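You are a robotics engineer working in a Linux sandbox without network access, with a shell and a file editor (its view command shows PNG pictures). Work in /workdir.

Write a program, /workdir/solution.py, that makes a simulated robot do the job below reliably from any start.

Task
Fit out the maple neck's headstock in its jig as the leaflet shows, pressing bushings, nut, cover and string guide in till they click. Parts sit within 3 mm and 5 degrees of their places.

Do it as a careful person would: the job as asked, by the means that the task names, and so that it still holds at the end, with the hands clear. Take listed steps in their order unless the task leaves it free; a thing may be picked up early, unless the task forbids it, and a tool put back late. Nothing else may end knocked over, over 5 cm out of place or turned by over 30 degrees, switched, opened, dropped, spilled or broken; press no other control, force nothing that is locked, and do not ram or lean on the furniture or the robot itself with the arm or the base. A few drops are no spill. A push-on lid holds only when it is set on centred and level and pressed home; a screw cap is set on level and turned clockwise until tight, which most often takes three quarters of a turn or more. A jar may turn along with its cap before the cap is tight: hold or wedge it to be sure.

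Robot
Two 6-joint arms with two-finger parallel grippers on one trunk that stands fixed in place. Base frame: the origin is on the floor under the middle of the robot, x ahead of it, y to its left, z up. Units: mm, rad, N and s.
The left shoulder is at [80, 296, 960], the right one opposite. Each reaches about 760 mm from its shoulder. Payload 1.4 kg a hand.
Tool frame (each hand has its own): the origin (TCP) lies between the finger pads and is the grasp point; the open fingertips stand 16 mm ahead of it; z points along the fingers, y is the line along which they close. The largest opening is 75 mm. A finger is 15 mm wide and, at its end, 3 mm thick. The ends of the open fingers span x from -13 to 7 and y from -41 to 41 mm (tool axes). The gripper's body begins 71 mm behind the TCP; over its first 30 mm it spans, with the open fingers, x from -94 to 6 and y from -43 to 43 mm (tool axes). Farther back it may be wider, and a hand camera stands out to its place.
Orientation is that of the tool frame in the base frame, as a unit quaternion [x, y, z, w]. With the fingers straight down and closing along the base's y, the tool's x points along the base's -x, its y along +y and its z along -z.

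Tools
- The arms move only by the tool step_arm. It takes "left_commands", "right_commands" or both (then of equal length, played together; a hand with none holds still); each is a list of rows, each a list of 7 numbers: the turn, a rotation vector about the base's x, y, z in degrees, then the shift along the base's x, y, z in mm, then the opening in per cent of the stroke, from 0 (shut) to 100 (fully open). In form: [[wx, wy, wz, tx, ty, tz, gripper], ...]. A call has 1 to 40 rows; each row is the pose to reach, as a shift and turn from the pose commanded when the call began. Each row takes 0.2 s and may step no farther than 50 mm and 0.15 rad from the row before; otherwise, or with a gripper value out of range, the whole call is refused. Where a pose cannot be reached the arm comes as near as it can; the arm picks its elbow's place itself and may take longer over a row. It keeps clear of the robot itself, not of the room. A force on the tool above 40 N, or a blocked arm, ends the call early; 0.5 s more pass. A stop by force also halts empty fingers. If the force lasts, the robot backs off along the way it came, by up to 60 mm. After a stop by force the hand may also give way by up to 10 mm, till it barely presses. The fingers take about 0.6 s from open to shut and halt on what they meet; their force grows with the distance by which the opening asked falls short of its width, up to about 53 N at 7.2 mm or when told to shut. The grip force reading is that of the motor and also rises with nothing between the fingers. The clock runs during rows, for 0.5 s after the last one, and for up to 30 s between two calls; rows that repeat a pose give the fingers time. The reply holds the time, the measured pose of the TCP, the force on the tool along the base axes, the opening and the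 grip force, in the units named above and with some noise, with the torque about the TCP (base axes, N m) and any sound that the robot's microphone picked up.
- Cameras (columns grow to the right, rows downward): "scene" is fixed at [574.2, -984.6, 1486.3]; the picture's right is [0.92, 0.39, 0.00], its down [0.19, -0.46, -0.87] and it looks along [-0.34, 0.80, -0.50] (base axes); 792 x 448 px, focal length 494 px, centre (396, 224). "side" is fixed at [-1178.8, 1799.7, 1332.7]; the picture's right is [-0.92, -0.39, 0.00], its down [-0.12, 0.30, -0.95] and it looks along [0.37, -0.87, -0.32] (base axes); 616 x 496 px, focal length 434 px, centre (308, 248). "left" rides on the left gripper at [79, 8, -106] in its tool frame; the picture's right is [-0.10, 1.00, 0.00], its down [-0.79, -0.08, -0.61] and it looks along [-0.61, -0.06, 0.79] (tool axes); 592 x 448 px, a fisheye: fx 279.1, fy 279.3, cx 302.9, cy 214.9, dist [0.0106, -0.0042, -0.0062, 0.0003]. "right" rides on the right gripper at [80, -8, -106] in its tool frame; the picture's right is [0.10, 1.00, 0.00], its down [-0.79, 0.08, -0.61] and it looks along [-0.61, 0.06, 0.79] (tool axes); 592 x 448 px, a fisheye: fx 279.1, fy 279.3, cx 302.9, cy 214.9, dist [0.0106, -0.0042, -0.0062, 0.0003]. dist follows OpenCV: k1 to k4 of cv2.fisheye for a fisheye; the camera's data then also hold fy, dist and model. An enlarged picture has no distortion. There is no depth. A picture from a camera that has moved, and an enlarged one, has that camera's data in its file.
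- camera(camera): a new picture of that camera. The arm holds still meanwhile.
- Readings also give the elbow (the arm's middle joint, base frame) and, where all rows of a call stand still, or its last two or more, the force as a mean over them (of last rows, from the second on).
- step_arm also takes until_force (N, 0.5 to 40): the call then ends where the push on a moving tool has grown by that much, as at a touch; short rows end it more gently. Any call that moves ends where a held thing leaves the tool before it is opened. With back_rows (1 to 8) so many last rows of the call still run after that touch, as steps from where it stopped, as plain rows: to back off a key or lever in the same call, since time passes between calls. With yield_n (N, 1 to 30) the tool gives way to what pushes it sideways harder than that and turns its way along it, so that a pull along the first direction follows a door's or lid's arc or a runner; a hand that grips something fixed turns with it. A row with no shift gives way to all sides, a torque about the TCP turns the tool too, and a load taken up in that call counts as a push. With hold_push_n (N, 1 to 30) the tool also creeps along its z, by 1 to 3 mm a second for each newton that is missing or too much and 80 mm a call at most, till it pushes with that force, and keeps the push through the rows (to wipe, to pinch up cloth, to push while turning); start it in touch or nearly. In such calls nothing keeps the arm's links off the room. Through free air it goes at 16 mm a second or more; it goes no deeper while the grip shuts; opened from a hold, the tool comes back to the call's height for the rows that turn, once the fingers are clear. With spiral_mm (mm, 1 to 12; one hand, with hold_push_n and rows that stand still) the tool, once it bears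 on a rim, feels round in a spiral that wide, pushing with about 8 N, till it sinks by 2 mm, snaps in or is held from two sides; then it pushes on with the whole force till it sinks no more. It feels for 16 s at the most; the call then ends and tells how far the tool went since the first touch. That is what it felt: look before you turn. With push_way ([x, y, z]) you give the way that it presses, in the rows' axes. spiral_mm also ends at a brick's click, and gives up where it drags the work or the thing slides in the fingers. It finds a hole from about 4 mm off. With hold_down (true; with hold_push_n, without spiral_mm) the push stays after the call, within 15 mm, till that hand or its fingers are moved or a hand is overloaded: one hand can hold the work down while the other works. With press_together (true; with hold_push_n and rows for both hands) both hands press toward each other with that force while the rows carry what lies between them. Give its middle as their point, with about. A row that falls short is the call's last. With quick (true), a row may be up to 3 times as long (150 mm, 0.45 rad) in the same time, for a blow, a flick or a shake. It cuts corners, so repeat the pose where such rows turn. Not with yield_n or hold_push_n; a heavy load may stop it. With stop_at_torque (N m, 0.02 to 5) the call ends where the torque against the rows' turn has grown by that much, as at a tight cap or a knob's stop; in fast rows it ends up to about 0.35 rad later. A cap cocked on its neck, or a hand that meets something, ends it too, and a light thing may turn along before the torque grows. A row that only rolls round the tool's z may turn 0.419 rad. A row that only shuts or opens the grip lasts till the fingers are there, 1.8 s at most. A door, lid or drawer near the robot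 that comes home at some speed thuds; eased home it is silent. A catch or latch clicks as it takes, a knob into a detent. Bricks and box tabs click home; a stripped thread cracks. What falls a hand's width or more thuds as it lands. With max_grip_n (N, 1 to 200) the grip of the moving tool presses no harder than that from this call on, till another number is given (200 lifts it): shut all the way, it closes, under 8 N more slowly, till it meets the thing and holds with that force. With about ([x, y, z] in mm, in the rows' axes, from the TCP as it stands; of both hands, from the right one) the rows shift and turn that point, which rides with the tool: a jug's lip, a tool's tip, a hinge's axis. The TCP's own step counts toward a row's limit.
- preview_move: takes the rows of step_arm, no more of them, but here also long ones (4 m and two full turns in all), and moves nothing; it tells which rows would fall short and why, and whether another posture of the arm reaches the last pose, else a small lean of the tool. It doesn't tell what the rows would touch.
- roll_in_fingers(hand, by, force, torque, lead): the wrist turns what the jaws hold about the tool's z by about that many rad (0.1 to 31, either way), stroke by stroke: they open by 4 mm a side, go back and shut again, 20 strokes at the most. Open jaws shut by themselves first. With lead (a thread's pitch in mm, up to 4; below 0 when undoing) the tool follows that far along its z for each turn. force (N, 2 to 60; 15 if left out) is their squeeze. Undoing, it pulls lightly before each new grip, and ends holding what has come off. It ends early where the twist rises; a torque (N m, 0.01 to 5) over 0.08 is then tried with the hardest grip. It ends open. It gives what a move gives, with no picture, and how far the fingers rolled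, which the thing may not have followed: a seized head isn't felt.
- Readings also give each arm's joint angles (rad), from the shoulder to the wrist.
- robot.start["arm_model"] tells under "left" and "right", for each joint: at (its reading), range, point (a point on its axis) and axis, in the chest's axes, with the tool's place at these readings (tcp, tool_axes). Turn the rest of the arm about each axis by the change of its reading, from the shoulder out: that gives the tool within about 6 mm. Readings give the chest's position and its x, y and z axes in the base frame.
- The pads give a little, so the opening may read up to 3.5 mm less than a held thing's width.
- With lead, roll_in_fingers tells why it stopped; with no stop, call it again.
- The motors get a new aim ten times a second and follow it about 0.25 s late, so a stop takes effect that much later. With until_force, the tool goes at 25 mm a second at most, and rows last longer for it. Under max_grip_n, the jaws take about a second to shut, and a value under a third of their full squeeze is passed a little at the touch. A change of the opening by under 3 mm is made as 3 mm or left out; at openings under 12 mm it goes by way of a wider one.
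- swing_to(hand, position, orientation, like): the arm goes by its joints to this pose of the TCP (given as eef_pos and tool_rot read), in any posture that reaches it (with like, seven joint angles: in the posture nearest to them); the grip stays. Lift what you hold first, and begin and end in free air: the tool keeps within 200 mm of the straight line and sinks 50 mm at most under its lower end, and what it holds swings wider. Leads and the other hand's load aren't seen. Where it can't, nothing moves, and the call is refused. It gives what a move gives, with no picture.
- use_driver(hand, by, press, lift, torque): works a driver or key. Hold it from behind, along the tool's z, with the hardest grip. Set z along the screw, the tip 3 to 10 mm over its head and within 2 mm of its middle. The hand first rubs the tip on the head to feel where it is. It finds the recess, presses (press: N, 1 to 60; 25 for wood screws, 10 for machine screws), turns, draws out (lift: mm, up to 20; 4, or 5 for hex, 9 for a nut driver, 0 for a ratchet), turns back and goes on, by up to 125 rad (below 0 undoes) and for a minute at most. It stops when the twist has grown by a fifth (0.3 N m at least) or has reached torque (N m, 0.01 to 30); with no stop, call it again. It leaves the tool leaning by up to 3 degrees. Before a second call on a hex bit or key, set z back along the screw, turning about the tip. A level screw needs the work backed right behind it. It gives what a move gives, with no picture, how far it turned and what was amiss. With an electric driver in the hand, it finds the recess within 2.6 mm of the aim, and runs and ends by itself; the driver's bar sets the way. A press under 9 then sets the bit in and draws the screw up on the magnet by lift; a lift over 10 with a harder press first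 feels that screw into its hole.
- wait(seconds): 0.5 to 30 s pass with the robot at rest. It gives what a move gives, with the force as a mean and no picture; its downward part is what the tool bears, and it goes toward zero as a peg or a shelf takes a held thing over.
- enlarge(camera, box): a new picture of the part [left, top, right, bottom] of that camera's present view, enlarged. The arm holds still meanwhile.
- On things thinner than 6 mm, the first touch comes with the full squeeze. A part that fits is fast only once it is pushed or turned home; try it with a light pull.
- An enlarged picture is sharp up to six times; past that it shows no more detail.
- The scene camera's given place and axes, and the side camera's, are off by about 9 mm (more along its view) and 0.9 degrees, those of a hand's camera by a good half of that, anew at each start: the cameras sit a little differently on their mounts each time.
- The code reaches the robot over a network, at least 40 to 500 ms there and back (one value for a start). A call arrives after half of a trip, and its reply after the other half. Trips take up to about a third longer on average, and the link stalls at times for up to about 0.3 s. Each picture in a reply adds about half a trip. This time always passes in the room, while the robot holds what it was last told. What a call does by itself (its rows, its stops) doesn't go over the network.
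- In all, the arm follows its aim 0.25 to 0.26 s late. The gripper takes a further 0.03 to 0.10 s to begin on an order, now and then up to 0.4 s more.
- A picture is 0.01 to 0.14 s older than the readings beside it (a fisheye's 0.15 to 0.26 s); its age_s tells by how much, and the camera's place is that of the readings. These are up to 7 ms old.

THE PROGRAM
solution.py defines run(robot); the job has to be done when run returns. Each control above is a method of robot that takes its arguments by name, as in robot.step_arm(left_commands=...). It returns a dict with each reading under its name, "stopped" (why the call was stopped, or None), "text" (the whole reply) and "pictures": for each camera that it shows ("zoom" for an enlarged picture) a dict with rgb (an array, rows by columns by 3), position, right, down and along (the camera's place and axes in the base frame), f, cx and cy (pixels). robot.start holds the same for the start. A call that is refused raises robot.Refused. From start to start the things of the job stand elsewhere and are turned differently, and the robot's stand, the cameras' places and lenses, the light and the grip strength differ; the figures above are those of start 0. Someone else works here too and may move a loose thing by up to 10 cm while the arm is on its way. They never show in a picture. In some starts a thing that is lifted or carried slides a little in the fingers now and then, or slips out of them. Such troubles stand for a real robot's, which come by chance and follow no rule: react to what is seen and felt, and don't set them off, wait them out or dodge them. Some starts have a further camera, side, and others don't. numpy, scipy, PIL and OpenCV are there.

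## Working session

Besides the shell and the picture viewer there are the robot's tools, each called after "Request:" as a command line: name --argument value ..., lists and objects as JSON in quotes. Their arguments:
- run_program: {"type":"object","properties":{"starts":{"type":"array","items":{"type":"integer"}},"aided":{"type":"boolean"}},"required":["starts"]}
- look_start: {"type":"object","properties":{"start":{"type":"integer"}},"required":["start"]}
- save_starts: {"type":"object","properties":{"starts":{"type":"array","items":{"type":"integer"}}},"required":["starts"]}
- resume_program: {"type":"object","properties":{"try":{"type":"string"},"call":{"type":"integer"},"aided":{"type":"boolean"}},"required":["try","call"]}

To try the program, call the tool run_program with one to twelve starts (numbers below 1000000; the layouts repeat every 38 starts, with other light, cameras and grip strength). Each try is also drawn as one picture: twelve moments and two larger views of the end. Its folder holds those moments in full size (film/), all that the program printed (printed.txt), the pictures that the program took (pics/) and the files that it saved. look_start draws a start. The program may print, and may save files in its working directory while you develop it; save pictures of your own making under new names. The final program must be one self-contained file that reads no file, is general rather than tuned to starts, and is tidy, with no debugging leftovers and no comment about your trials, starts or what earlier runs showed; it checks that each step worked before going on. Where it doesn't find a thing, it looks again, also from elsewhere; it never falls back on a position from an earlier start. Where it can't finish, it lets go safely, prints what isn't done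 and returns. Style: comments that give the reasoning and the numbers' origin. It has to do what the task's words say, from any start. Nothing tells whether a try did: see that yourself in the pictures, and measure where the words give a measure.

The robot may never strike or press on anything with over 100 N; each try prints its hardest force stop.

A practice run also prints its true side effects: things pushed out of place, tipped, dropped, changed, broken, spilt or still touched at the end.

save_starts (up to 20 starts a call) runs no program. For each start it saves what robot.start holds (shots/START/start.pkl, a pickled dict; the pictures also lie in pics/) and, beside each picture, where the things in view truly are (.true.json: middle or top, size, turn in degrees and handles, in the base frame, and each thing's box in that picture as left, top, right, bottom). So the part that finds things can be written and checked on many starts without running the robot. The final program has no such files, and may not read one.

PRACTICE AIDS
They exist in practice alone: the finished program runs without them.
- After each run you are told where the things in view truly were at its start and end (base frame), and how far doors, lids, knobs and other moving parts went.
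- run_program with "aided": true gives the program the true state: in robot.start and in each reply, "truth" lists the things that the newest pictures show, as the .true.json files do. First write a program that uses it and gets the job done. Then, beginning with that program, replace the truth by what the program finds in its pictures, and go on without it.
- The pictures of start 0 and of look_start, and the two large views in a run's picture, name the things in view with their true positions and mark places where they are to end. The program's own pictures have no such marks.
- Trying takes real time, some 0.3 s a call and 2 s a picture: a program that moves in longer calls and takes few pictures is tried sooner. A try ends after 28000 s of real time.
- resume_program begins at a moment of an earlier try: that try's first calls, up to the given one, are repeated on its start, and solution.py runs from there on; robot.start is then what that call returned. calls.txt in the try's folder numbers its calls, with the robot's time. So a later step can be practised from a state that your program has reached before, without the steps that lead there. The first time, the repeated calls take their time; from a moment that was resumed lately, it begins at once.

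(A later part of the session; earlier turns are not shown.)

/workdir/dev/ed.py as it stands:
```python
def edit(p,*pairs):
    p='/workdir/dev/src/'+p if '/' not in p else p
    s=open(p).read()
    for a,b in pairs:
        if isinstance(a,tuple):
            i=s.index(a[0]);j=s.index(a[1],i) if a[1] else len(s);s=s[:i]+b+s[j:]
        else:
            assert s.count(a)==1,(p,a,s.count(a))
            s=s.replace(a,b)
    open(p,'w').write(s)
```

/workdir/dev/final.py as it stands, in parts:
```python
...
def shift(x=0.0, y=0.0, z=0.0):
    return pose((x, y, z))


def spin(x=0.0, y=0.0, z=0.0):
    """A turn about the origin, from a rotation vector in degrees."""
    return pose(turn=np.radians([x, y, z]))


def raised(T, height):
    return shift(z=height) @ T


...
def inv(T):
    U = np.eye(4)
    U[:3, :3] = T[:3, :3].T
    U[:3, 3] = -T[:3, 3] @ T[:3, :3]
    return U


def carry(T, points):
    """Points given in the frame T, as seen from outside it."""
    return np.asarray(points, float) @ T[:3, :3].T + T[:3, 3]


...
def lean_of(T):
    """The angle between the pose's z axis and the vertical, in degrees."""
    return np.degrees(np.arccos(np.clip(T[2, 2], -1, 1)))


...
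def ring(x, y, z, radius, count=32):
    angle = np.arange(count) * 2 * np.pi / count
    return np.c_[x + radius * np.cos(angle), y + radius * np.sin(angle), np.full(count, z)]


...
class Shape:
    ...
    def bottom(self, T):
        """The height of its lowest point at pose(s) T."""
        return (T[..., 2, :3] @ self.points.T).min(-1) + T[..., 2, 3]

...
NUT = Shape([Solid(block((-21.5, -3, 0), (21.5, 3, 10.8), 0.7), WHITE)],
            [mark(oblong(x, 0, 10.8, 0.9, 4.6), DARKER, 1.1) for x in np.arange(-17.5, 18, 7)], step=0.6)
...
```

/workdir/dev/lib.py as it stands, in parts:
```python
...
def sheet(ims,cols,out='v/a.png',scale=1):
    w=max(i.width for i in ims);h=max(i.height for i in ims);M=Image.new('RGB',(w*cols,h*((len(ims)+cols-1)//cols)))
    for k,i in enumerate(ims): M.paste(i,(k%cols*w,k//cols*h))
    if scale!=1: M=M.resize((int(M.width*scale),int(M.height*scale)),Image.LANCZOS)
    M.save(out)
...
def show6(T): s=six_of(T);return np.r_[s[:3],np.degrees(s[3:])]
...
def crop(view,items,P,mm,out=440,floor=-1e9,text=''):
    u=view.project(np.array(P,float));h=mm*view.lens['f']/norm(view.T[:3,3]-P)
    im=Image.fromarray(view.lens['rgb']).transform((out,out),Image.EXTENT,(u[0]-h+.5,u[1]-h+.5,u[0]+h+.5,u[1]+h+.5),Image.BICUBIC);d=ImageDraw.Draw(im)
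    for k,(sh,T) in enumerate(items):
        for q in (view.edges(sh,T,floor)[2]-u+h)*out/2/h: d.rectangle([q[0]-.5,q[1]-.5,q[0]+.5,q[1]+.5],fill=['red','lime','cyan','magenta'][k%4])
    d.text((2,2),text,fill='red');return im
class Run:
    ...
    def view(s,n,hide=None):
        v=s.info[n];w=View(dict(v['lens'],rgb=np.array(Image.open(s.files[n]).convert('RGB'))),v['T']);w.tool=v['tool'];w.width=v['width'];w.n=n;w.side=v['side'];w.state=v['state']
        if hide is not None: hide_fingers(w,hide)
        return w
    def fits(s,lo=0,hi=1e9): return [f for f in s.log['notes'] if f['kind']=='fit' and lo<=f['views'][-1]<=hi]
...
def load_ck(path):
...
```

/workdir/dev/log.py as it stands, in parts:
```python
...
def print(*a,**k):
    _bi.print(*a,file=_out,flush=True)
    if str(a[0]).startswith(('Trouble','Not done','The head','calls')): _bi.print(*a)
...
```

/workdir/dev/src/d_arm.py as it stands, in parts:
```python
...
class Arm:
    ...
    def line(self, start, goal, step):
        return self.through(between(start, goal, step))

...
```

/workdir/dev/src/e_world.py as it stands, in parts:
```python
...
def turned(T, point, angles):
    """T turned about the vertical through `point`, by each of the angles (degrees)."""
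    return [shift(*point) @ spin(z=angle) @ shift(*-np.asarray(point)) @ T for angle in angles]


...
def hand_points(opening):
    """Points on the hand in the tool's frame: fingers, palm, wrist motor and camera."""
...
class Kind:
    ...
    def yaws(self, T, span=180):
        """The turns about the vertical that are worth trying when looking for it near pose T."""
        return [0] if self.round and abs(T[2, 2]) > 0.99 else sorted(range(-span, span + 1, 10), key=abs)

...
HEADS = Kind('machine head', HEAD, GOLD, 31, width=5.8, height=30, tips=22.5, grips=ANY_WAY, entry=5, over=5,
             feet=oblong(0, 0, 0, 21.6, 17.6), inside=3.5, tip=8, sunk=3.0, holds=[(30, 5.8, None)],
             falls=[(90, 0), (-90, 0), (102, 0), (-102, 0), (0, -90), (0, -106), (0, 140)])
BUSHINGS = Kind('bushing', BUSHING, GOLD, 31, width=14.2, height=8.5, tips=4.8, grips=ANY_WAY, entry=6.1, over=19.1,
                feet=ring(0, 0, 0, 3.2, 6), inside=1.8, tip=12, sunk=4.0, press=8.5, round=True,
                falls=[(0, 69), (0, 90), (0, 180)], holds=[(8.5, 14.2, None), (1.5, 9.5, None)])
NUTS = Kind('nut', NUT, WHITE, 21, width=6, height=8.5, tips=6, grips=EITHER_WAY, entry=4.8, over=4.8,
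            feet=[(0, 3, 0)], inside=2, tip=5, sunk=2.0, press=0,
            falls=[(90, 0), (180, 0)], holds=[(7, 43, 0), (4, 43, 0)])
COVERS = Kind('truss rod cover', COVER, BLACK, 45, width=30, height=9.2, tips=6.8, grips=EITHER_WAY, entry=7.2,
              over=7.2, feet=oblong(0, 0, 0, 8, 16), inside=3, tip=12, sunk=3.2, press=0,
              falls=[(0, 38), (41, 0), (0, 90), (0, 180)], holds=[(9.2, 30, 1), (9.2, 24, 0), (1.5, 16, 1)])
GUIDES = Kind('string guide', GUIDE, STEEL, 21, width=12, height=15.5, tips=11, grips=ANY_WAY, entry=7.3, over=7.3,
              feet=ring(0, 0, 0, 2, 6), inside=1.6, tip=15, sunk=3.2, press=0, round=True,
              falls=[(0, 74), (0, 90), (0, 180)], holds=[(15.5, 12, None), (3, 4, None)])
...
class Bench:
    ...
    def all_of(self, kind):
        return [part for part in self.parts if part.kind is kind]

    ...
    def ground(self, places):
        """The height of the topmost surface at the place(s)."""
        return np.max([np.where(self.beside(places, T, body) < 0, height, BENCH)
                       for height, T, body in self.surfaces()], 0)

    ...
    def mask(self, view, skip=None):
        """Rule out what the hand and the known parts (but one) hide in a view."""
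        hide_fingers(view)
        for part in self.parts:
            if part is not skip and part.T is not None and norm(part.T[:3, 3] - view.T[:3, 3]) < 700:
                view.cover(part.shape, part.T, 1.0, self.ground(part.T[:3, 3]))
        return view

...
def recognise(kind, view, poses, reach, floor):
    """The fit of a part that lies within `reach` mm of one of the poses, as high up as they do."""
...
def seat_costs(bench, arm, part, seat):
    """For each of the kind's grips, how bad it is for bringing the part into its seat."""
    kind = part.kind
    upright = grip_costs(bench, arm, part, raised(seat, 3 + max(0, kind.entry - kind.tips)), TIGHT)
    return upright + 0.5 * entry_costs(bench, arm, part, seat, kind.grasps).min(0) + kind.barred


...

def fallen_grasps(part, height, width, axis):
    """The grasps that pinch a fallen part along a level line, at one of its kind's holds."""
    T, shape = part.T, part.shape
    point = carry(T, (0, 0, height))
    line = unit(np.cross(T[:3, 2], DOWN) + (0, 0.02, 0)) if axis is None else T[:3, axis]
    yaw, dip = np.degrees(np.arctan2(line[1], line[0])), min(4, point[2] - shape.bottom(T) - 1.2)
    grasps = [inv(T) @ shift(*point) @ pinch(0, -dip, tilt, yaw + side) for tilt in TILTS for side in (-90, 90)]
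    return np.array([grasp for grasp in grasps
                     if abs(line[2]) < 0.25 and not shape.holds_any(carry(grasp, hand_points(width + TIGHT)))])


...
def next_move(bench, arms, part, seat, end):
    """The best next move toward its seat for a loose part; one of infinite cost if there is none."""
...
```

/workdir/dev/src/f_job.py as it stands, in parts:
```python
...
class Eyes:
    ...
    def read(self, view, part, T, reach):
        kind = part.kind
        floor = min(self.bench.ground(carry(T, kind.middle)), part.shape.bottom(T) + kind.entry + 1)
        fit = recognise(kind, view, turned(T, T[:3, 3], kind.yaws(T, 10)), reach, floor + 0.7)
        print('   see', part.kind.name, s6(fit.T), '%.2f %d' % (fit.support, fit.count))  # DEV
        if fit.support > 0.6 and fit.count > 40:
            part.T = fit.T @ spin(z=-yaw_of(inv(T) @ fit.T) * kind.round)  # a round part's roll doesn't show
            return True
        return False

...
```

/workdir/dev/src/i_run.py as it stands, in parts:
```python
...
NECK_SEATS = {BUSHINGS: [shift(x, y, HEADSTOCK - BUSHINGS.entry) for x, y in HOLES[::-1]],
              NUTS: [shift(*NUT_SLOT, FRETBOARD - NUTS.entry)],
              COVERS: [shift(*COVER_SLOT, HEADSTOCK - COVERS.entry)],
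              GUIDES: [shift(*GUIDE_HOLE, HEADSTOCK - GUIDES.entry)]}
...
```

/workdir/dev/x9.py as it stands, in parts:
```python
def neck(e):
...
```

```bash
cd /workdir && cat > dev/t_sink.py <<'E'
import glob,re,sys,numpy as np
from collections import defaultdict
D=defaultdict(list)
for d in sorted(glob.glob('/workdir/runs/0[45][0-9]_start*')):
    if int(d.split('/')[-1][:3])<int(sys.argv[1]): continue
    try: L=open(d+'/dev.txt').read().split('\n')
    except: continue
    kind=None
    for i,l in enumerate(L):
        if l.startswith('move '): kind=l[5:].split(' [')[0]
        if l.startswith('   sink'):
            v=[float(x) for x in re.findall(r'-?\d+\.?\d*',l)]
            nxt=[m for m in L[i+1:i+4] if not m.startswith('   #')]
            released=not nxt[0].startswith('   held') and 'MISHAP' not in nxt[0]
            ok=None
            if released:
                ok=True
                for m in L[i+1:]:
                    if m.startswith(('move','==')): break
                    if 'MISHAP' in m: ok=False
            D[kind].append((v[2],v[0],v[1],released,ok,d.split('/')[-1]))
for k,v in D.items():
    print(k,len(v))
    if k=='bushing': continue
    print('  released ok ',np.sort([round(a[0],1) for a in v if a[4]]).tolist() if k!='machine head' else np.percentile([a[0] for a in v if a[4]],[0,1,5,50,95,99,100]))
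    print('  released bad',[(a[0],a[1],a[2],a[5]) for a in v if a[4] is False])
    print('  kept        ',np.sort([round(a[0],1) for a in v if not a[3]]).tolist())
E
python3 dev/t_sink.py 50
```

```text
machine head 434
  released ok  [-8.42   -6.69   -6.181  -5.18   -4.1895 -3.7271 -3.34  ]
  released bad [(19.07, -18.81, 1.15, '051_start94')]
  kept         [-3.0, -2.6, -1.9, -1.6, -1.0, -0.9, -0.8, -0.5, -0.2, -0.1, -0.1, 0.5, 6.5]
bushing 972
nut 102
  released ok  [-7.2, -6.7, -6.4, -5.8, -5.5, -5.4, -5.3, -5.2, -5.2, -5.2, -5.1, -5.0, -5.0, -5.0, -5.0, -4.9, -4.9, -4.9, -4.8, -4.7, -4.7, -4.7, -4.7, -4.6, -4.6, -4.6, -4.4, -4.4, -4.4, -4.4, -4.4, -4.3, -4.3, -4.3, -4.3, -4.3, -4.2, -4.2, -4.2, -4.2, -4.2, -4.2, -4.2, -4.2, -4.1, -4.1, -4.1, -4.1, -4.1, -4.1, -4.0, -4.0, -3.8, -3.7, -3.7, -3.7, -3.6, -3.5, -3.5, -3.5, -3.2, -2.7]
  released bad [(-4.86, -1.12, 0.6, '053_start154'), (-5.2, -0.49, 0.1, '053_start158'), (-4.85, -1.26, 0.24, '053_start158'), (-5.05, -1.03, 0.03, '053_start158'), (-3.09, -1.64, -1.79, '059_start61')]
  kept         [-8.2, -6.8, -6.6, -6.6, -6.3, -6.2, -6.1, -6.1, -6.0, -5.9, -5.6, -5.5, -5.4, -5.3, -5.3, -5.2, -5.1, -5.1, -5.1, -5.0, -5.0, -4.9, -4.8, -4.7, -4.5, -4.5, -4.5, -4.4, -4.4, -4.4, -4.3, -4.0, -4.0, -3.9, -2.3]
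truss rod cover 83
  released ok  [-7.8, -7.7, -7.7, -7.6, -7.5, -7.3, -7.0, -7.0, -6.9, -6.8, -6.7, -6.6, -6.6, -6.6, -6.5, -6.4, -6.3, -6.3, -6.3, -6.3, -6.3, -6.2, -6.2, -6.2, -6.1, -6.1, -6.1, -6.0, -6.0, -6.0, -5.9, -5.9, -5.8, -5.8, -5.8, -5.8, -5.7, -5.7, -5.7, -5.7, -5.7, -5.6, -5.5, -5.5, -5.5, -5.4, -5.4, -5.2, -5.2, -5.2, -5.1, -5.0, -5.0, -5.0, -4.9, -4.9, -4.8, -4.8, -4.6, -4.5, -4.2, -4.2, -4.1]
  released bad []
  kept         [-2.7, -2.7, -2.5, -2.5, -2.4, -2.4, -1.9, -1.8, -1.6, -1.6, -1.4, -1.3, -1.1, -0.9, -0.7, -0.7, -0.6, -0.4, -0.1, -0.1]
string guide 117
  released ok  [-8.7, -8.6, -8.3, -8.1, -8.1, -8.1, -7.8, -7.7, -7.7, -7.7, -7.7, -7.6, -7.6, -7.5, -7.5, -7.4, -7.4, -7.3, -7.3, -7.2, -7.2, -7.2, -7.2, -7.2, -7.1, -7.0, -7.0, -7.0, -6.9, -6.9, -6.8, -6.8, -6.8, -6.8, -6.7, -6.7, -6.6, -6.6, -6.6, -6.5, -6.5, -6.4, -6.4, -6.4, -6.3, -6.3, -6.3, -6.3, -6.2, -6.2, -6.2, -6.1, -6.1, -6.1, -6.1, -6.0, -6.0, -5.3, -4.9, -4.0, -3.9, -3.8]
  released bad [(-3.33, 0.22, 0.28, '051_start79'), (-3.53, -5.79, -1.46, '051_start83'), (-3.44, -1.42, -3.65, '051_start83'), (-3.43, -2.52, 0.85, '053_start152')]
  kept         [-4.4, -4.2, -3.2, -3.0, -3.0, -2.9, -2.9, -2.8, -2.8, -2.6, -2.6, -2.5, -2.4, -2.1, -2.1, -2.1, -1.9, -1.9, -1.8, -1.7, -1.7, -1.7, -1.6, -1.6, -1.5, -1.4, -1.4, -1.3, -1.3, -1.3, -1.3, -1.2, -1.2, -1.1, -1.1, -1.1, -1.0, -1.0, -1.0, -1.0, -0.9, -0.9, -0.8, -0.8, -0.8, -0.8, -0.6, -0.4, -0.1, 0.2, 0.6]
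```

```bash
cd /workdir && sed -n 205,345p dev/src/d_arm.py; cat dev/xres.py; cat dev/q.py | head -40; grep -n "^def \|^class " dev/lib.py; grep -n "NUT" dev/src/b_shapes.py
```

```text
    # ---- moving

    def call(self, control, **arguments):
        try:
            reply = getattr(self.robot, control)(**arguments)
        except self.robot.Refused as refusal:
            raise Failure(f'{control} was refused: {refusal}') from None
        self.clicked |= any(sound in str(reply.get('heard')) for sound in ('snap', 'click'))
        return reply

    def take(self, reply):
        read = pose(reply[self.side + '_eef_pos'], Rotation.from_quat(reply[self.side + '_tool_rot']).as_rotvec())
        coarse = np.array(reply[self.side + '_joint angles'])[self.JOINTS]
        fine = self.inverse(read, coarse)  # the pose is read finer than the angles are
        self.q = coarse if np.isnan(fine[0]) else fine
        self.width = reply[self.side + '_width']

    def swing(self, q):
        """Go to joint readings `q` by the robot's own planner. The commanded pose is known afterward."""
        T = self.forward(q)[0]
        self.take(self.call('swing_to', hand=self.side, position=T[:3, 3].tolist(), like=np.insert(q, 2, 0).tolist(),
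                            orientation=Rotation.from_matrix(T[:3, :3]).as_quat().tolist()))
        self.aim, self.q_aim, self.meant = T, q, q

    def aims(self, path, force=(0, 0, 0), point=(0, 0, 0)):
        """The joint aims that make the arm run through true joint angles `path` in spite of its friction.

        On top of that it bears its load, and pushes with `force` (N) at `point` (tool frame).
        """
        path, far = np.array(path), self.joints()
        senses = []
        for q in path:
            back = (q - far) * self.sense < -0.0015
            self.sense = np.where(back | (self.sense == 0), np.sign(q - far), self.sense)
            far = np.where((q - far) * self.sense > 0, q, far)
            senses.append(self.sense)
        T, jacobian = self.forward(path)
        force = np.broadcast_to(force, (len(path), 3))
        self.force, force = force[-1], force + (0, 0, self.load)
        wrench = np.c_[force, np.cross(T[:, :3, :3] @ point, force)]
        bend = (wrench[:, None] @ jacobian)[:, 0] / 1000 / self.STIFFNESS
        readings = self.readings(path, np.array(senses))[0]
        self.meant, aims = readings[-1], readings + self.FRICTION * senses - self.DROOP + bend
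        return list(np.clip(aims, *(self.limits + (0.01, -0.01)).T))

    def through(self, poses):
        """True joint angles for a list of poses, or for the nearest ones where these are just out of reach."""
        path = self.angles(np.array(poses), within=15)
        # With the elbow under 0.4 rad the readings are centimetres off. An arm that has got there may still withdraw.
        if np.isnan(path).any() or path[-1, 2] < min(0.4, self.joints()[2] - 0.06):
            raise Failure(f'the {self.side} arm cannot reach {poses[-1][:3, 3].round()}')
        return list(path)

    def line(self, start, goal, step):
        return self.through(between(start, goal, step))

    def way_to(self, goal, height):
        """True joint angles that rise to `height`, cross over and come down to the goal."""
        here = self.tool()
        above = [raised(T, max(0, height - T[2, 3])) for T in (here, goal)]
        up, down = self.line(here, above[0], 15), self.line(above[1], goal, 15)
        over = self.through(above[1:])[0]
        across = np.linspace(up[-1], over - (0.015, 0, 0, 0, 0, 0), 60)  # the base always comes from one side
        way = gap(*(self.forward(q)[0] for q in (across[:-1], across[1:])))
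        count = int(max(norm(way[:, :3]).sum() / 35, norm(way[:, 3:]).sum() / 0.12)) + 2
        across = np.linspace(across[0], across[-1], count)
        T, jacobian = self.forward(across)
        # Joints that move evenly let the hand sink midway. The shoulder makes up for it.
        across[:, 1] += (np.linspace(T[0, 2, 3], T[-1, 2, 3], count) - T[:, 2, 3]) / jacobian[:, 2, 1]
        return [*up, *across, across[-1], over, *down]  # the corners come twice, as the arm would cut them

    def rows(self, aims):
        """Rows for step_arm that command these joint aims, and the poses they stand for."""
        poses = self.forward(np.array(aims))[0]
        way = gap(self.aim, poses)
        opening = np.full(len(way), np.clip(self.opening / 0.75, 0, 100))
        return np.c_[np.degrees(way[:, 3:]), way[:, :3], opening].tolist(), poses

    def astray(self):
        """Whether the hand is far from where it should be. Under a heavy push the robot may drop a command."""
        return norm((self.forward(self.meant)[0] - self.forward(self.q)[0])[:3, 3]) > 60

    def run(self, aims):
        run_arms({self: aims})

    def move(self, goal, step=20.0):
        aims = self.aims(self.line(self.tool(), goal, step))
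        self.run(aims + aims[-1:] * 3)

    def travel(self, goal, height):
        aims = self.aims(self.way_to(goal, height))
        self.run(aims + aims[-1:] * 3)

    def land(self, goal, point, within, rise=6.0):
        """Come down on a pose till `point` (tool frame) stops about `within` mm (level, upright) of its place.

        The joints stick and slip, so small corrections don't work: each landing is off by about
        1 mm at random, and the remedy is another landing. The hand rocks by 2 degrees on the
        way, so that every joint moves and takes up its play.
        """
        place, bias = carry(goal, point), np.zeros(3)
        rocks = np.array([shift(*place + (0, 0, rise)) @ pose(turn=turn) @ shift(*-place) @ goal
                          for turn in itertools.product((-0.03, 0, 0.03), repeat=3)])
        travel = np.nan_to_num(self.angles(goal) - self.angles(rocks))
        rock = rocks[np.minimum(travel[:, 0], np.abs(travel).min(1)).argmax()]  # the base comes from its usual side
        for count in range(1, 15):
            above = shift(*bias) @ rock
            aims = self.aims(self.line(self.tool(), above, 12) + self.through([above])
                             + self.line(above, shift(*bias) @ goal, 4))
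            self.run(aims + aims[-1:])
            miss = place - carry(self.tool(), point)
            print('   land', count, miss, bias) if count == 14 else None  # DEV
            if np.all((norm(miss[:2]), abs(miss[2])) < np.multiply(within, 0.9 + 0.1 * count)):
                print('   land', count, miss, bias)  # DEV
                return
            bias = np.clip(bias + miss / min(count + 0.5, 4), -3.5, 3.5)
        raise Failure(f'the {self.side} hand is kept from its place')

    def push(self, goal, force, point, rows=4):
        """Move toward a pose while the force (N) at `point` (tool frame) changes to `force`, and keep it."""
        forces = np.linspace(self.force, force, rows + 1)[1:]
        aims = self.aims(self.through(between(self.tool(), goal, count=rows)), forces, point)
        self.run(aims + aims[-1:])

    def ease(self):
        """Take the push off, down to what the joints' friction holds. Done fast, that would drag the hand up."""
        self.force = np.zeros(3)
        rest = np.clip(self.q_aim - self.q, -0.4 * self.FRICTION, 0.4 * self.FRICTION)
        self.run(list(np.linspace(self.q_aim, self.q + rest, 11)[1:]))

    def grip(self, opening):
        self.opening = opening
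        self.run([self.q_aim])

    # ---- looking

    def look(self, points=None):
        """A picture: the camera's whole view, or the part that holds `points`, enlarged."""
        T = self.camera()
        if points is None:
            picture = self.call('camera', camera=self.side)['pictures'][self.side]

def resumed(robot):
    import json
    idx=json.load(open('/workdir/dev/ck.json'));s=robot.start
    if 'right_eef_pos' not in s: s=robot.wait(seconds=0.5)
    me=np.r_[s['right_eef_pos'],s['left_eef_pos']]
    path=min(idx,key=lambda p:norm(np.array(idx[p][:6])-me));print('restore',path,norm(np.array(idx[path][:6])-me))
    job=restore(robot,path);job.right.partner,job.left.partner=job.left,job.right
    return job
exec(open('/workdir/dev/lib.py').read())
def calls(r,lo,hi):
    for n in range(lo,hi+1):
        name,kw,rep=r.log['calls'][n-1]
        side='left' if any('left' in str(k)+str(v if isinstance(v,str) else '') for k,v in kw.items()) else 'right'
        if name in('camera','enlarge'): print(n,name,side);continue
        rows=kw.get(side+'_commands',[])
        print(n,name,side,len(rows),'g%.0f'%rows[-1][6] if rows else '',np.array(rep.get(side+'_eef_pos',0)),'w',rep.get(side+'_width'),'q',np.array(rep.get(side+'_joint angles',0)),rep.get('heard') or '',(rep.get('stopped') or '')[:60])
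def truth(r,n,name):
    t=r.log['calls'][n-1][2].get('truth') or []
    return [x for x in t if name in x['name']]
def pic(d,n):
    """A View of call n of a run of the final build, at the camera pose that the robot gave."""
    ns=[int(l.split()[0]) for l in open(d+'/calls.txt') if l.split()[-1] in('enlarge','camera')]
    fs=[f for f in sorted(glob.glob(d+'/pics/*.png'),key=lambda f:int(os.path.basename(f).split('_')[0])) if not os.path.basename(f).startswith('000_')]
    f=dict(zip(ns,fs))[n];c=json.load(open(f[:-4]+'.json'));c['rgb']=np.array(Image.open(f).convert('RGB'))
    return View(c,camT(c))
5:def overlay(view,items,text='',floor=-1e9,out=None):
12:def sheet(ims,cols,out='v/a.png',scale=1):
17:def sfm_views():
22:def camT(c):
24:def show6(T): s=six_of(T);return np.r_[s[:3],np.degrees(s[3:])]
27:def measure(build,p0,views,fixed=(),reaches=(1.5,1,.6,.4,.3),floor=-1e9,quiet=False,sig=None):
58:def crop(view,items,P,mm,out=440,floor=-1e9,text=''):
64:class Run:
87:def load_ck(path):
118:HEADSTOCK, FRETBOARD, NUT_END, HEEL = 14.0, 26.0, 118.0, 578.0
120:GUIDE_HOLE, COVER_SLOT, NUT_SLOT = (0, 19), (0, 76), (0, 114.7)
121:FRETS = NUT_END + 648 * (1 - 2 ** (-np.arange(20) / 12))  # the usual scale of 648 mm
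125:    [Solid([(side * half, y, z) for side in (-1, 1) for half, y in ((21.5, NUT_END), (29, HEEL))
132:          block((-26, NUT_END, 0), (26, 350, FRETBOARD)), block((-29, 350, 0), (29, HEEL, FRETBOARD))])
159:NUT = Shape([Solid(block((-21.5, -3, 0), (21.5, 3, 10.8), 0.7), WHITE)],
```

```bash
cd /workdir && sed -n 1,16p dev/lib.py; sed -n 58,100p dev/lib.py; sed -n 122,135p dev/src/b_shapes.py; sed -n 157,163p dev/src/b_shapes.py; sed -n 700,712p runs/059_start61/calls.txt
```

```text
import sys,glob,pickle,os,json,time
from PIL import Image,ImageDraw
for _f in sorted(glob.glob('/workdir/dev/src/*.py')): exec(compile(open(_f).read(),_f,'exec'))
np.set_printoptions(precision=2,suppress=True,linewidth=170)
def overlay(view,items,text='',floor=-1e9,out=None):
    a=np.array(view.lens['rgb']);a=np.where(view.clear[...,None]>0,a,(a*0.6+[0,0,70]).astype('u1'))
    im=Image.fromarray(a.astype('u1'));d=ImageDraw.Draw(im)
    for k,(sh,T) in enumerate(items):
        for u in view.edges(sh,T,floor)[2]: d.rectangle([u[0],u[1],u[0]+1,u[1]+1],fill=['red','lime','cyan','magenta'][k%4])
    d.text((3,3),text,fill='red')
    return im
def sheet(ims,cols,out='v/a.png',scale=1):
    w=max(i.width for i in ims);h=max(i.height for i in ims);M=Image.new('RGB',(w*cols,h*((len(ims)+cols-1)//cols)))
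    for k,i in enumerate(ims): M.paste(i,(k%cols*w,k//cols*h))
    if scale!=1: M=M.resize((int(M.width*scale),int(M.height*scale)),Image.LANCZOS)
    M.save(out)
def crop(view,items,P,mm,out=440,floor=-1e9,text=''):
    u=view.project(np.array(P,float));h=mm*view.lens['f']/norm(view.T[:3,3]-P)
    im=Image.fromarray(view.lens['rgb']).transform((out,out),Image.EXTENT,(u[0]-h+.5,u[1]-h+.5,u[0]+h+.5,u[1]+h+.5),Image.BICUBIC);d=ImageDraw.Draw(im)
    for k,(sh,T) in enumerate(items):
        for q in (view.edges(sh,T,floor)[2]-u+h)*out/2/h: d.rectangle([q[0]-.5,q[1]-.5,q[0]+.5,q[1]+.5],fill=['red','lime','cyan','magenta'][k%4])
    d.text((2,2),text,fill='red');return im
class Run:
    def __init__(s,n):
        s.dir=n if os.path.isdir(str(n)) else sorted(glob.glob('/workdir/runs/%03d_*'%int(n)))[0]
        s.log=pickle.load(open(s.dir+'/log.pkl','rb'))
        fs=[f for f in sorted(glob.glob(s.dir+'/pics/*.png'),key=lambda f:int(os.path.basename(f).split('_')[0])) if not os.path.basename(f).startswith('000_')]
        s.info={v['n']:v for v in s.log['views']};s.files={}
        k=max(0,len(fs)-len(s.log['views']))
        for v in s.log['views']:
            if k<len(fs): s.files[v['n']]=fs[k];k+=1
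    def view(s,n,hide=None):
        v=s.info[n];w=View(dict(v['lens'],rgb=np.array(Image.open(s.files[n]).convert('RGB'))),v['T']);w.tool=v['tool'];w.width=v['width'];w.n=n;w.side=v['side'];w.state=v['state']
        if hide is not None: hide_fingers(w,hide)
        return w
    def fits(s,lo=0,hi=1e9): return [f for f in s.log['notes'] if f['kind']=='fit' and lo<=f['views'][-1]<=hi]
    def show(s,lo,hi,cols=4,scale=.75,hide=1.5,out='v/a.png'):
        ims=[]
        for n in s.info:
            if lo<=n<=hi:
                fs=[f for f in s.fits(n,n) if f['shape']!='?']
                best={}
                for f in fs: best[f['shape'],tuple((f['T'][:2,3]/15).round())]=f
                ims.append(overlay(s.view(n,hide),[(globals()[f['shape']],f['T']) for f in best.values()],'%d '%n+' '.join('%s %.2f/%d'%(f['shape'],f['support'],f['count']) for f in best.values())))
        sheet(ims,cols,out,scale)
def load_ck(path):
    G=globals()
    class U(pickle.Unpickler):
        def persistent_load(s,n): return None if n=='robot' else G[n]
        def find_class(s,m,n):
            if m in('<run_path>','solution','__main__'):
                o=G[n.split('.')[0]]
                for a in n.split('.')[1:]: o=getattr(o,a)
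                return o
            return super().find_class(m,n)
    return U(open(path,'rb')).load()
DOTS = [(x, FRETS[n - 1:n + 1].mean()) for n in (3, 5, 7, 9, 12, 15, 17, 19) for x in ((-11, 11) if n == 12 else (0,))]
RIM = [(12, -68), (28, -63), (34, -52), (36, 58)]
NECK = Shape(
    [Solid([(side * half, y, z) for side in (-1, 1) for half, y in ((21.5, NUT_END), (29, HEEL))
            for z in (20.5, FRETBOARD)], BLACK)],
    [mark(ring(x, y, HEADSTOCK, 5.1), DARKER) for x, y in HOLES]
    + [mark(ring(*GUIDE_HOLE, HEADSTOCK, 2.25), DARKER), mark(oblong(*COVER_SLOT, HEADSTOCK, 8.8, 16.7), DARKER),
       mark([(x, y, HEADSTOCK) for x, y in [(-x, y) for x, y in RIM[::-1]] + RIM], ANY, 3.0, closed=False)]
    + [mark(ring(x, y, FRETBOARD + 0.3, 2.93), LIGHTER, 0.7) for x, y in DOTS], step=5.0,
    bulk=[block((-36, -68, 0), (36, 94, HEADSTOCK)), block((-23, 102, 0), (23, 111, 24.6)),
          block((-26, NUT_END, 0), (26, 350, FRETBOARD)), block((-29, 350, 0), (29, HEEL, FRETBOARD))])

# Jig: the origin lies on the bench, below the middle of the plate; y points to the cradle.
PLATE, POCKET, NECK_SEAT = 22.0, 17.0, 30.0
                           lathe((4.4, 0), (4.75, 0.4), (4.75, 6.9))),
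                [mark(ring(0, 0, z, 3.7), ANY, 0.5) for z in (0, 10.7)], step=0.4)
NUT = Shape([Solid(block((-21.5, -3, 0), (21.5, 3, 10.8), 0.7), WHITE)],
            [mark(oblong(x, 0, 10.8, 0.9, 4.6), DARKER, 1.1) for x in np.arange(-17.5, 18, 7)], step=0.6)
COVER = Shape(colour_all(BLACK, block((-12, -15, 7.3), (12, 15, 11), 0.8), block((-4, -8, 0), (4, 8, 7.8), 0.4)),
              [mark(oblong(0, 0, 0, 7.6, 15.6), ANY, 0.6)], step=0.6)
GUIDE = Shape(colour_all(ANY, lathe((6, 13.5), (6, 17.5), (4.5, 19)), lathe((3.5, 8), (3.5, 14)),
700 1465.1 s step_arm
701 1467.2 s step_arm
702 1468.8 s step_arm
703 1471.6 s step_arm
704 1472.8 s step_arm
705 1475.0 s step_arm
706 1478.3 s step_arm
707 1478.6 s enlarge
708 1483.0 s step_arm
709 1483.3 s enlarge
710 1487.1 s step_arm
711 1487.4 s enlarge
712 1490.4 s step_arm
```

```bash
cd /workdir && cat > dev/t_lean.py <<'E'
exec(open('/workdir/dev/q.py').read())
r=Run('runs/059_start61');job=load_ck(r.dir+'/ck_4.pkl');neck=job.bench.neck.T
seat=neck@NECK_SEATS[NUTS][0]
ims=[]
for n in (707,709,711,713,731,735):
    v=r.view(n,1.5)
    poses=[]
    for lean in (0,-20,20,-40,40):
        T=raised(seat,2)@shift(z=3)@spin(x=lean)@shift(z=-3);poses.append(raised(T,seat[2,3]+2-NUT.bottom(T)))
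    fit=recognise(NUTS,v,poses,8,seat[2,3]+NUTS.entry+0.7)
    print(n,show6(inv(seat)@fit.T),fit.support,fit.count,carry(inv(seat)@fit.T,(0,0,8.5)))
    ims.append(crop(v,[(NUT,fit.T)],seat[:3,3]+(0,0,6),28,330,seat[2,3]+5.5,str(n)))
sheet(ims,3)
E
python3 dev/t_lean.py
```

```text
707 [  1.73  -2.02   4.03 -47.06   0.57   0.26] 0.9188034188034188 234 [1.79 4.21 9.82]
709 [  1.33  -3.05   4.07 -45.8    0.67   0.95] 0.9194915254237288 236 [ 1.37  3.05 10.  ]
711 [  2.32  -2.96   4.06 -47.1    0.54   0.26] 0.9531914893617022 235 [2.38 3.26 9.84]
713 [  1.85  -2.78   4.15 -47.61   0.56   0.37] 0.9491525423728814 236 [1.91 3.5  9.88]
731 [  0.83  -2.41   4.   -46.78   0.76   0.27] 0.9105263157894737 190 [0.91 3.78 9.82]
735 [  1.48  -2.76   3.95 -45.59   0.44   0.37] 0.9896373056994818 193 [1.52 3.31 9.89]
```

View /workdir/v/a.png

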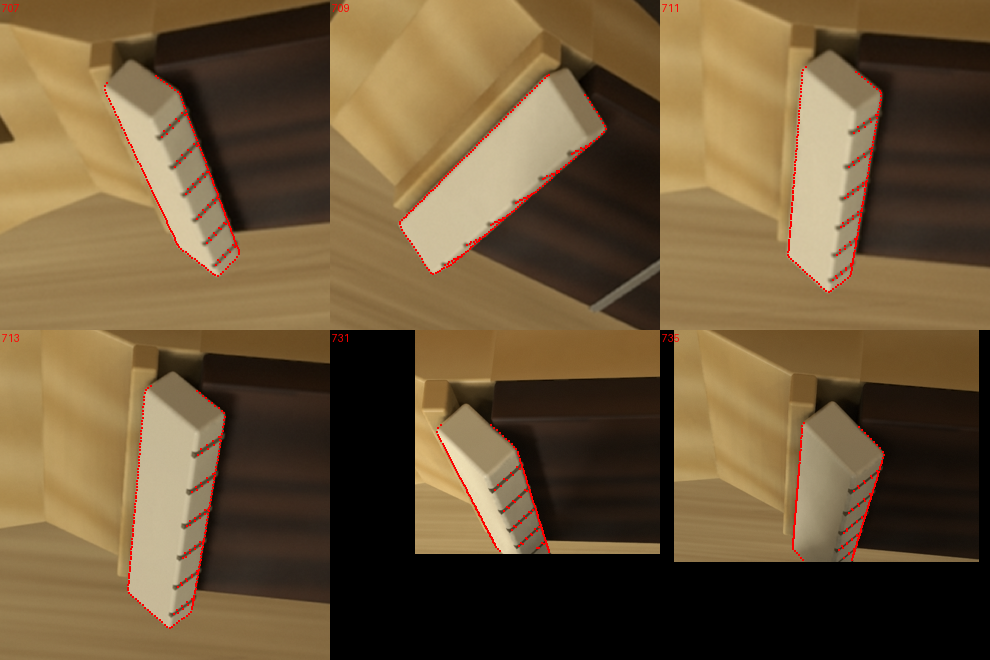

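```bash
cd /workdir && cp -r dev/src dev/src_old13 && python3 - <<'E'
exec(open('/workdir/dev/ed.py').read())
edit('f_job.py',("""        fit = recognise(kind, view, turned(T, T[:3, 3], kind.yaws(T, 10)), reach, floor + 0.7)
""","""        poses = turned(T, T[:3, 3], kind.yaws(T, 10))
        if kind is NUTS and lean_of(T) < 10:  # it can also lie aslant in the mouth of a slot, borne by both edges
            poses += [T @ shift(0, 2.8 * side, 2.2) @ spin(x=47 * side) for side in (-1, 1)]
        fit = recognise(kind, view, poses, reach, floor + 0.7)
"""))
edit('e_world.py',("def fallen_grasps(part, height, width, axis):","def fallen_grasps(bench, part, height, width, axis):"),
("""    yaw, dip = np.degrees(np.arctan2(line[1], line[0])), min(4, point[2] - shape.bottom(T) - 1.2)
""","""    floor = max(shape.bottom(T), bench.ground(ring(*point, 6, 8)).max())  # it may lie partly in a hole
    yaw, dip = np.degrees(np.arctan2(line[1], line[0])), min(4, point[2] - floor - 1.2)
"""),
("""                     if abs(line[2]) < 0.25 and not shape""","""                     if dip > 0 and abs(line[2]) < 0.25 and not shape"""),
("fallen_grasps(part, height, width, axis)\n        take","fallen_grasps(bench, part, height, width, axis)\n        take"),
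("inside=1.6, tip=15, sunk=3.2","inside=1.6, tip=15, sunk=3.7"))
E
cat > dev/t_lean2.py <<'E'
exec(open('/workdir/dev/q.py').read())
for kind in (HEADS,BUSHINGS,NUTS,COVERS,GUIDES):
    print(kind.name,[[round(carry(T,(0,0,h))[2]-1.2,1) for h,_,_ in kind.holds] for T in kind.rests[1:]])
r=Run('runs/059_start61');job=load_ck(r.dir+'/ck_4.pkl');neck=job.bench.neck.T
seat=neck@NECK_SEATS[NUTS][0];part=job.bench.all_of(NUTS)[0]
for n in (707,709,711,713):
    job.read(r.view(n,1.5) if 0 else job.bench.mask(r.view(n),part),part,raised(seat,2),8) if 0 else None
globals()['s6']=show6
for n in (707,709,711,713):
    job.read(r.view(n,1.5),part,raised(seat,2),8)
job.right.partner,job.left.partner=job.left,job.right
costs=seat_costs(job.bench,job.right,part,seat)
m=next_move(job.bench,job.arms,part,seat,costs)
print(m.cost,m.arm.side,m.width,m.spare,show6(m.goal),show6(part.T@m.grasp),carry(inv(seat)@part.T@m.grasp,hand_points(43))[:,2].min())
# upright nuts of other runs
for d in sorted(glob.glob('/workdir/runs/05[69]_start*')):
    r=Run(d)
    fs=[f for f in r.fits() if f['shape']=='NUT' and f['a'] and tuple(f['a'][0][:3])==(2,2,0.1) and f['support']>0.6]
    chk=[f for f in r.fits() if f['shape']=='NUT' and f['a'] and tuple(f['a'][0][:3])==(0.7,0.7,0.3) and f['support']>0.6]
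    if d.endswith('start61'): continue
    out=[]
    for f in fs+chk:
        T=f['T'];v=r.view(f['views'][0],1.5)
        poses=turned(T,T[:3,3],NUTS.yaws(T,10))+[T@shift(0,2.8*s,2.2)@spin(x=47*s) for s in (-1,1)]
        fit=recognise(NUTS,v,poses,8,T[2,3]+(2.8 if T[2,3]>780 else 0)+0.7)
        out.append('%.0f/%.2f'%(lean_of(fit.T),fit.support))
    print(d[-12:],*out)
E
python3 dev/t_lean2.py
```

```text
machine head [[np.float64(7.8)], [np.float64(7.8)], [np.float64(3.6)], [np.float64(3.6)], [np.float64(9.6)], [np.float64(4.1)], [np.float64(7.8)]]
bushing [[np.float64(6.2), np.float64(3.7)], [np.float64(5.9), np.float64(5.9)], [np.float64(1.0), np.float64(8.0)]]
nut [[np.float64(1.8), np.float64(1.8)], [np.float64(2.6), np.float64(5.6)]]
truss rod cover [[np.float64(8.4), np.float64(8.4), np.float64(2.3)], [np.float64(10.9), np.float64(10.9), np.float64(5.0)], [np.float64(10.8), np.float64(10.8), np.float64(10.8)], [np.float64(0.6), np.float64(0.6), np.float64(8.3)]]
string guide [[np.float64(5.1), np.float64(1.7)], [np.float64(4.8), np.float64(4.8)], [np.float64(2.3), np.float64(14.8)]]
   see nut [ 632.48 -136.94  795.64  -46.95    0.33    0.46] 0.92 250
   see nut [ 632.16 -138.28  795.77  -46.22    0.47    1.34] 0.92 250
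   see nut [ 633.12 -137.98  795.67  -46.97    0.27    0.49] 0.95 251
   see nut [ 632.65 -137.8   795.76  -47.31    0.28    0.59] 0.96 251Traceback (most recent call last):
  File "/workdir/dev/t_lean2.py", line 14, in <module>
    print(m.cost,m.arm.side,m.width,m.spare,show6(m.goal),show6(part.T@m.grasp),carry(inv(seat)@part.T@m.grasp,hand_points(43))[:,2].min())
                 ^^^^^^^^^^
AttributeError: 'NoneType' object has no attribute 'side'
```

```bash
cd /workdir && awk '/== checkpoint 3/{f=1} f' runs/059_start21/dev.txt | grep -E "^move|sink|held|base|post|MISHAP|thread|wider" | head -90 | cut -c1-150
```

```text
move bushing [417.83 326.87 751.7    0.01   0.08   2.69] cost 1.62 left [316.76   0.61 739.3    0.     0.   -45.  ] False tilt 5 lean 0
   held [ 0.63 -0.    0.51 -2.07  2.92 -0.01] 1.00 109
move bushing [316.66   2.14 739.3    0.     0.   -45.  ] cost 0.42 right [ 561.61 -194.31  778.01    0.12   -0.04  -42.27] True tilt 20 lean 0
   held [-0.06  0.06  0.1  -0.62 -0.06  0.  ] 0.97 121
   base [-0.39  0.09 -0.07  0.17 -0.12 -0.05] 0.95 100
   post [ 0.2  -0.19 -0.  ] 0.99 119
   sink   [-1.25 -4.85 -7.84] [-0.85  0.44 -0.34]
   held [ 0.01  0.    0.01  0.03 -0.02  0.  ] 0.97 123
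   base [ 0.29  0.21  0.1   0.04  0.02 -0.05] 0.96 115
   post [ 0.23 -0.24 -0.  ] 0.97 117
   sink   [-0.44 -0.23 -1.47] [-0.15 -0.12  0.12]
   held [ 0.03 -0.16 -0.24  0.45  0.13  0.  ] 0.97 121
   base [ 1.09 -0.13 -0.06  0.13 -0.14  0.16] 0.98 102
   post [ 0.1  -0.14  0.  ] 0.99 117
   sink   [-1.39 -2.72 -1.08] [-0.59  0.21  0.  ]
   held [-0.03 -0.02 -0.03 -0.04 -0.1   0.  ] 0.97 123
   base [ 0.95 -0.13  0.01  0.16 -0.12  0.15] 0.98 101
   post [ 0.08 -0.13  0.  ] 0.99 117
   sink   [-1.77 -0.94 -1.28] [0.02 0.42 0.13]
   held [ 0.04 -0.11 -0.16  0.05  0.04  0.  ] 0.97 120
   base [ 1.02  0.02 -0.19  0.14 -0.11  0.15] 0.97 104
   post [ 0.03 -0.18  0.  ] 0.99 117
   sink   [ -0.64  -0.18 -12.33] [-0.21  0.04  0.29]
   thread [-0.45 -0.42  3.25 -0.01 -0.14  0.09]
   thread [ 0.01 -0.49  3.25 -0.18 -0.14 -0.04]
move bushing [408.25 289.95 751.69  -0.03  -0.     2.69] cost 1.47 left [316.76   0.61 739.3    0.     0.   -45.  ] False tilt 5 lean 0
   held [ 0.23 -0.06  0.19 -0.35  2.28  0.  ] 0.95 107
move bushing [315.25   1.66 739.3    0.     0.   -45.  ] cost 0.27 right [ 563.42 -232.26  777.95    0.14    0.    -87.27] True tilt 15 lean 0
   held [ 0.52  0.74  0.85 11.66  6.5   0.02] 0.79 103
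   base [ 0.69 -0.14  0.02 -0.04  0.09  0.06] 0.98 95
   post [-0.87 -0.05 -0.01] 0.86 113
MISHAP the bushing sits too far askew in the fingers
   held [-0.1  -0.03 -0.03  0.81 -0.73  0.  ] 0.72 101
move bushing [ 426.92 -246.34  739.52   -0.     -0.   -135.  ] cost 0.44 right [ 563.42 -232.26  777.95    0.14    0.07 -132.27] True tilt 15 lean 0
   held [-0.25  0.18  0.35 -0.38 -0.52 -0.  ] 0.96 119
   base [ 0.71 -0.36  0.31 -0.06  0.12  0.09] 0.97 110
   post [-0.84  0.1  -0.01] 0.91 117
   sink   [ 0.22 -0.35 -1.81] [-0.1  -0.08  0.13]
   held [ 0.18 -0.23 -0.36  0.11  0.15 -0.  ] 1.00 116
   base [ 1.02 -0.9   0.05 -0.15  0.1   0.05] 0.99 97
   post [-0.73  0.03 -0.01] 0.92 117
   sink   [ 0.35 -1.81 -1.57] [-0.29 -0.02 -0.05]
   held [ 0.08 -0.17 -0.23  0.16  0.06 -0.  ] 1.00 113
   base [ 1.5  -0.13  0.54 -0.09  0.05 -0.04] 0.97 90
   post [-0.67 -0.01 -0.01] 0.84 118
   sink   [ 1.56 -2.   -1.74] [-0.55 -0.18  0.05]
   held [ 0.18 -0.22 -0.34 -0.05 -0.18 -0.  ] 1.00 111
   base [ 0.94 -0.5   0.11 -0.09  0.1  -0.09] 0.98 99
   post [-0.71 -0.   -0.01] 0.86 118
   sink   [  3.83  -5.41 -12.54] [-1.42 -0.81  0.25]
   held [ 0.02  0.01  0.   -0.08 -0.1  -0.  ] 1.00 111
   base [ 1.01 -0.87 -0.07 -0.1   0.16  0.09] 0.97 98
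   post [-0.87 -0.01 -0.01] 0.85 117
   sink   [ 0.43 -0.21 -1.29] [-0.2   0.22 -0.03]
   held [ 0.02 -0.11 -0.12  0.22  0.21 -0.  ] 0.99 113
   base [ 1.47 -0.44  0.25 -0.07  0.08  0.13] 0.97 89
   post [-0.86  0.   -0.01] 0.91 117
   sink   [  2.05  -1.83 -13.25] [-0.47 -0.4   0.11]
   thread [ 0.5  -0.14  3.45  0.03 -0.16 -0.01]
   thread [ 1.33 -0.38  3.18  0.15 -0.05 -0.02]
move bushing [409.66 256.32 751.7   -0.05   0.01   2.69] cost 1.42 left [316.76   0.61 739.3    0.     0.   -30.  ] False tilt 5 lean 0
   held [ 0.08 -0.01  0.06  0.29  2.83 -0.  ] 0.95 106
move bushing [314.42   0.89 739.3    0.     0.   -30.  ] cost 0.22 right [ 565.23 -270.22  777.89    0.13   -0.01  -72.27] True tilt 15 lean 0
   held [-0.06 -0.03 -0.05 -0.85  0.2  -0.  ] 1.00 114
   base [ 0.6  -0.53  0.24 -0.09  0.09  0.11] 0.98 62
   post [-0.53 -0.03 -0.01] 0.88 115
   sink   [-2.74 -1.28 -1.14] [-0.17  0.29  0.24]
   held [ 0.   -0.06 -0.07  0.02 -0.08 -0.  ] 1.00 114
   base [ 0.79 -0.27  0.31 -0.01  0.08 -0.08] 0.96 70
   post [-0.61 -0.3  -0.01] 0.84 117
   sink   [ -0.44  -0.27 -16.4 ] [-0.5   0.29 -0.06]
   thread [ 0.45 -0.24  2.63  0.03  0.07 -0.3 ]
   thread [ 0.43 -1.13  2.21 -0.05  0.16 -0.03]
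move bushing [435.65 167.32 751.69  -0.02  -0.     2.69] cost 1.35 left [316.76   0.61 739.3    0.     0.    15.  ] False tilt 5 lean 0
   held [ 0.15 -0.23  0.21  2.42  2.59 -0.  ] 0.97 110
move bushing [313.03   3.6  739.3    0.     0.    15.  ] cost 0.12 right [ 519.66 -196.31  777.94    0.13   -0.01  -72.27] True tilt 5 lean 0
   held [-0.18  0.01 -0.12 -0.83  1.33  0.01] 0.93 109
   base [ 0.13 -0.91  0.11 -0.06  0.12 -0.12] 1.00 113
   post [ 0.21 -0.94 -0.01] 0.98 114
   sink   [ 1.04 -0.57 -2.04] [-0.01  0.09  0.09]
   held [-0.29 -0.22 -0.32  0.24  0.12  0.  ] 0.91 108
   base [ 0.36 -0.89 -0.08 -0.04  0.09 -0.12] 0.99 117
   post [ 0.07 -1.08 -0.01] 0.98 114
   sink   [-1.28 -3.11 -1.2 ] [-0.63  0.4   0.12]
   held [-0.06 -0.04 -0.06  0.19 -0.27  0.  ] 0.89 97
   base [ 0.93 -0.95  0.02 -0.02  0.   -0.05] 1.00 114
   post [ 0.07 -0.87 -0.01] 0.90 78
   sink   [-0.12 -1.8  -1.13] [-0.14  0.49  0.22]
   held [-0.06 -0.06 -0.07  0.14 -0.12 -0.  ] 0.89 99
   base [ 1.2  -0.92  0.25 -0.01  0.07 -0.05] 0.99 112
```

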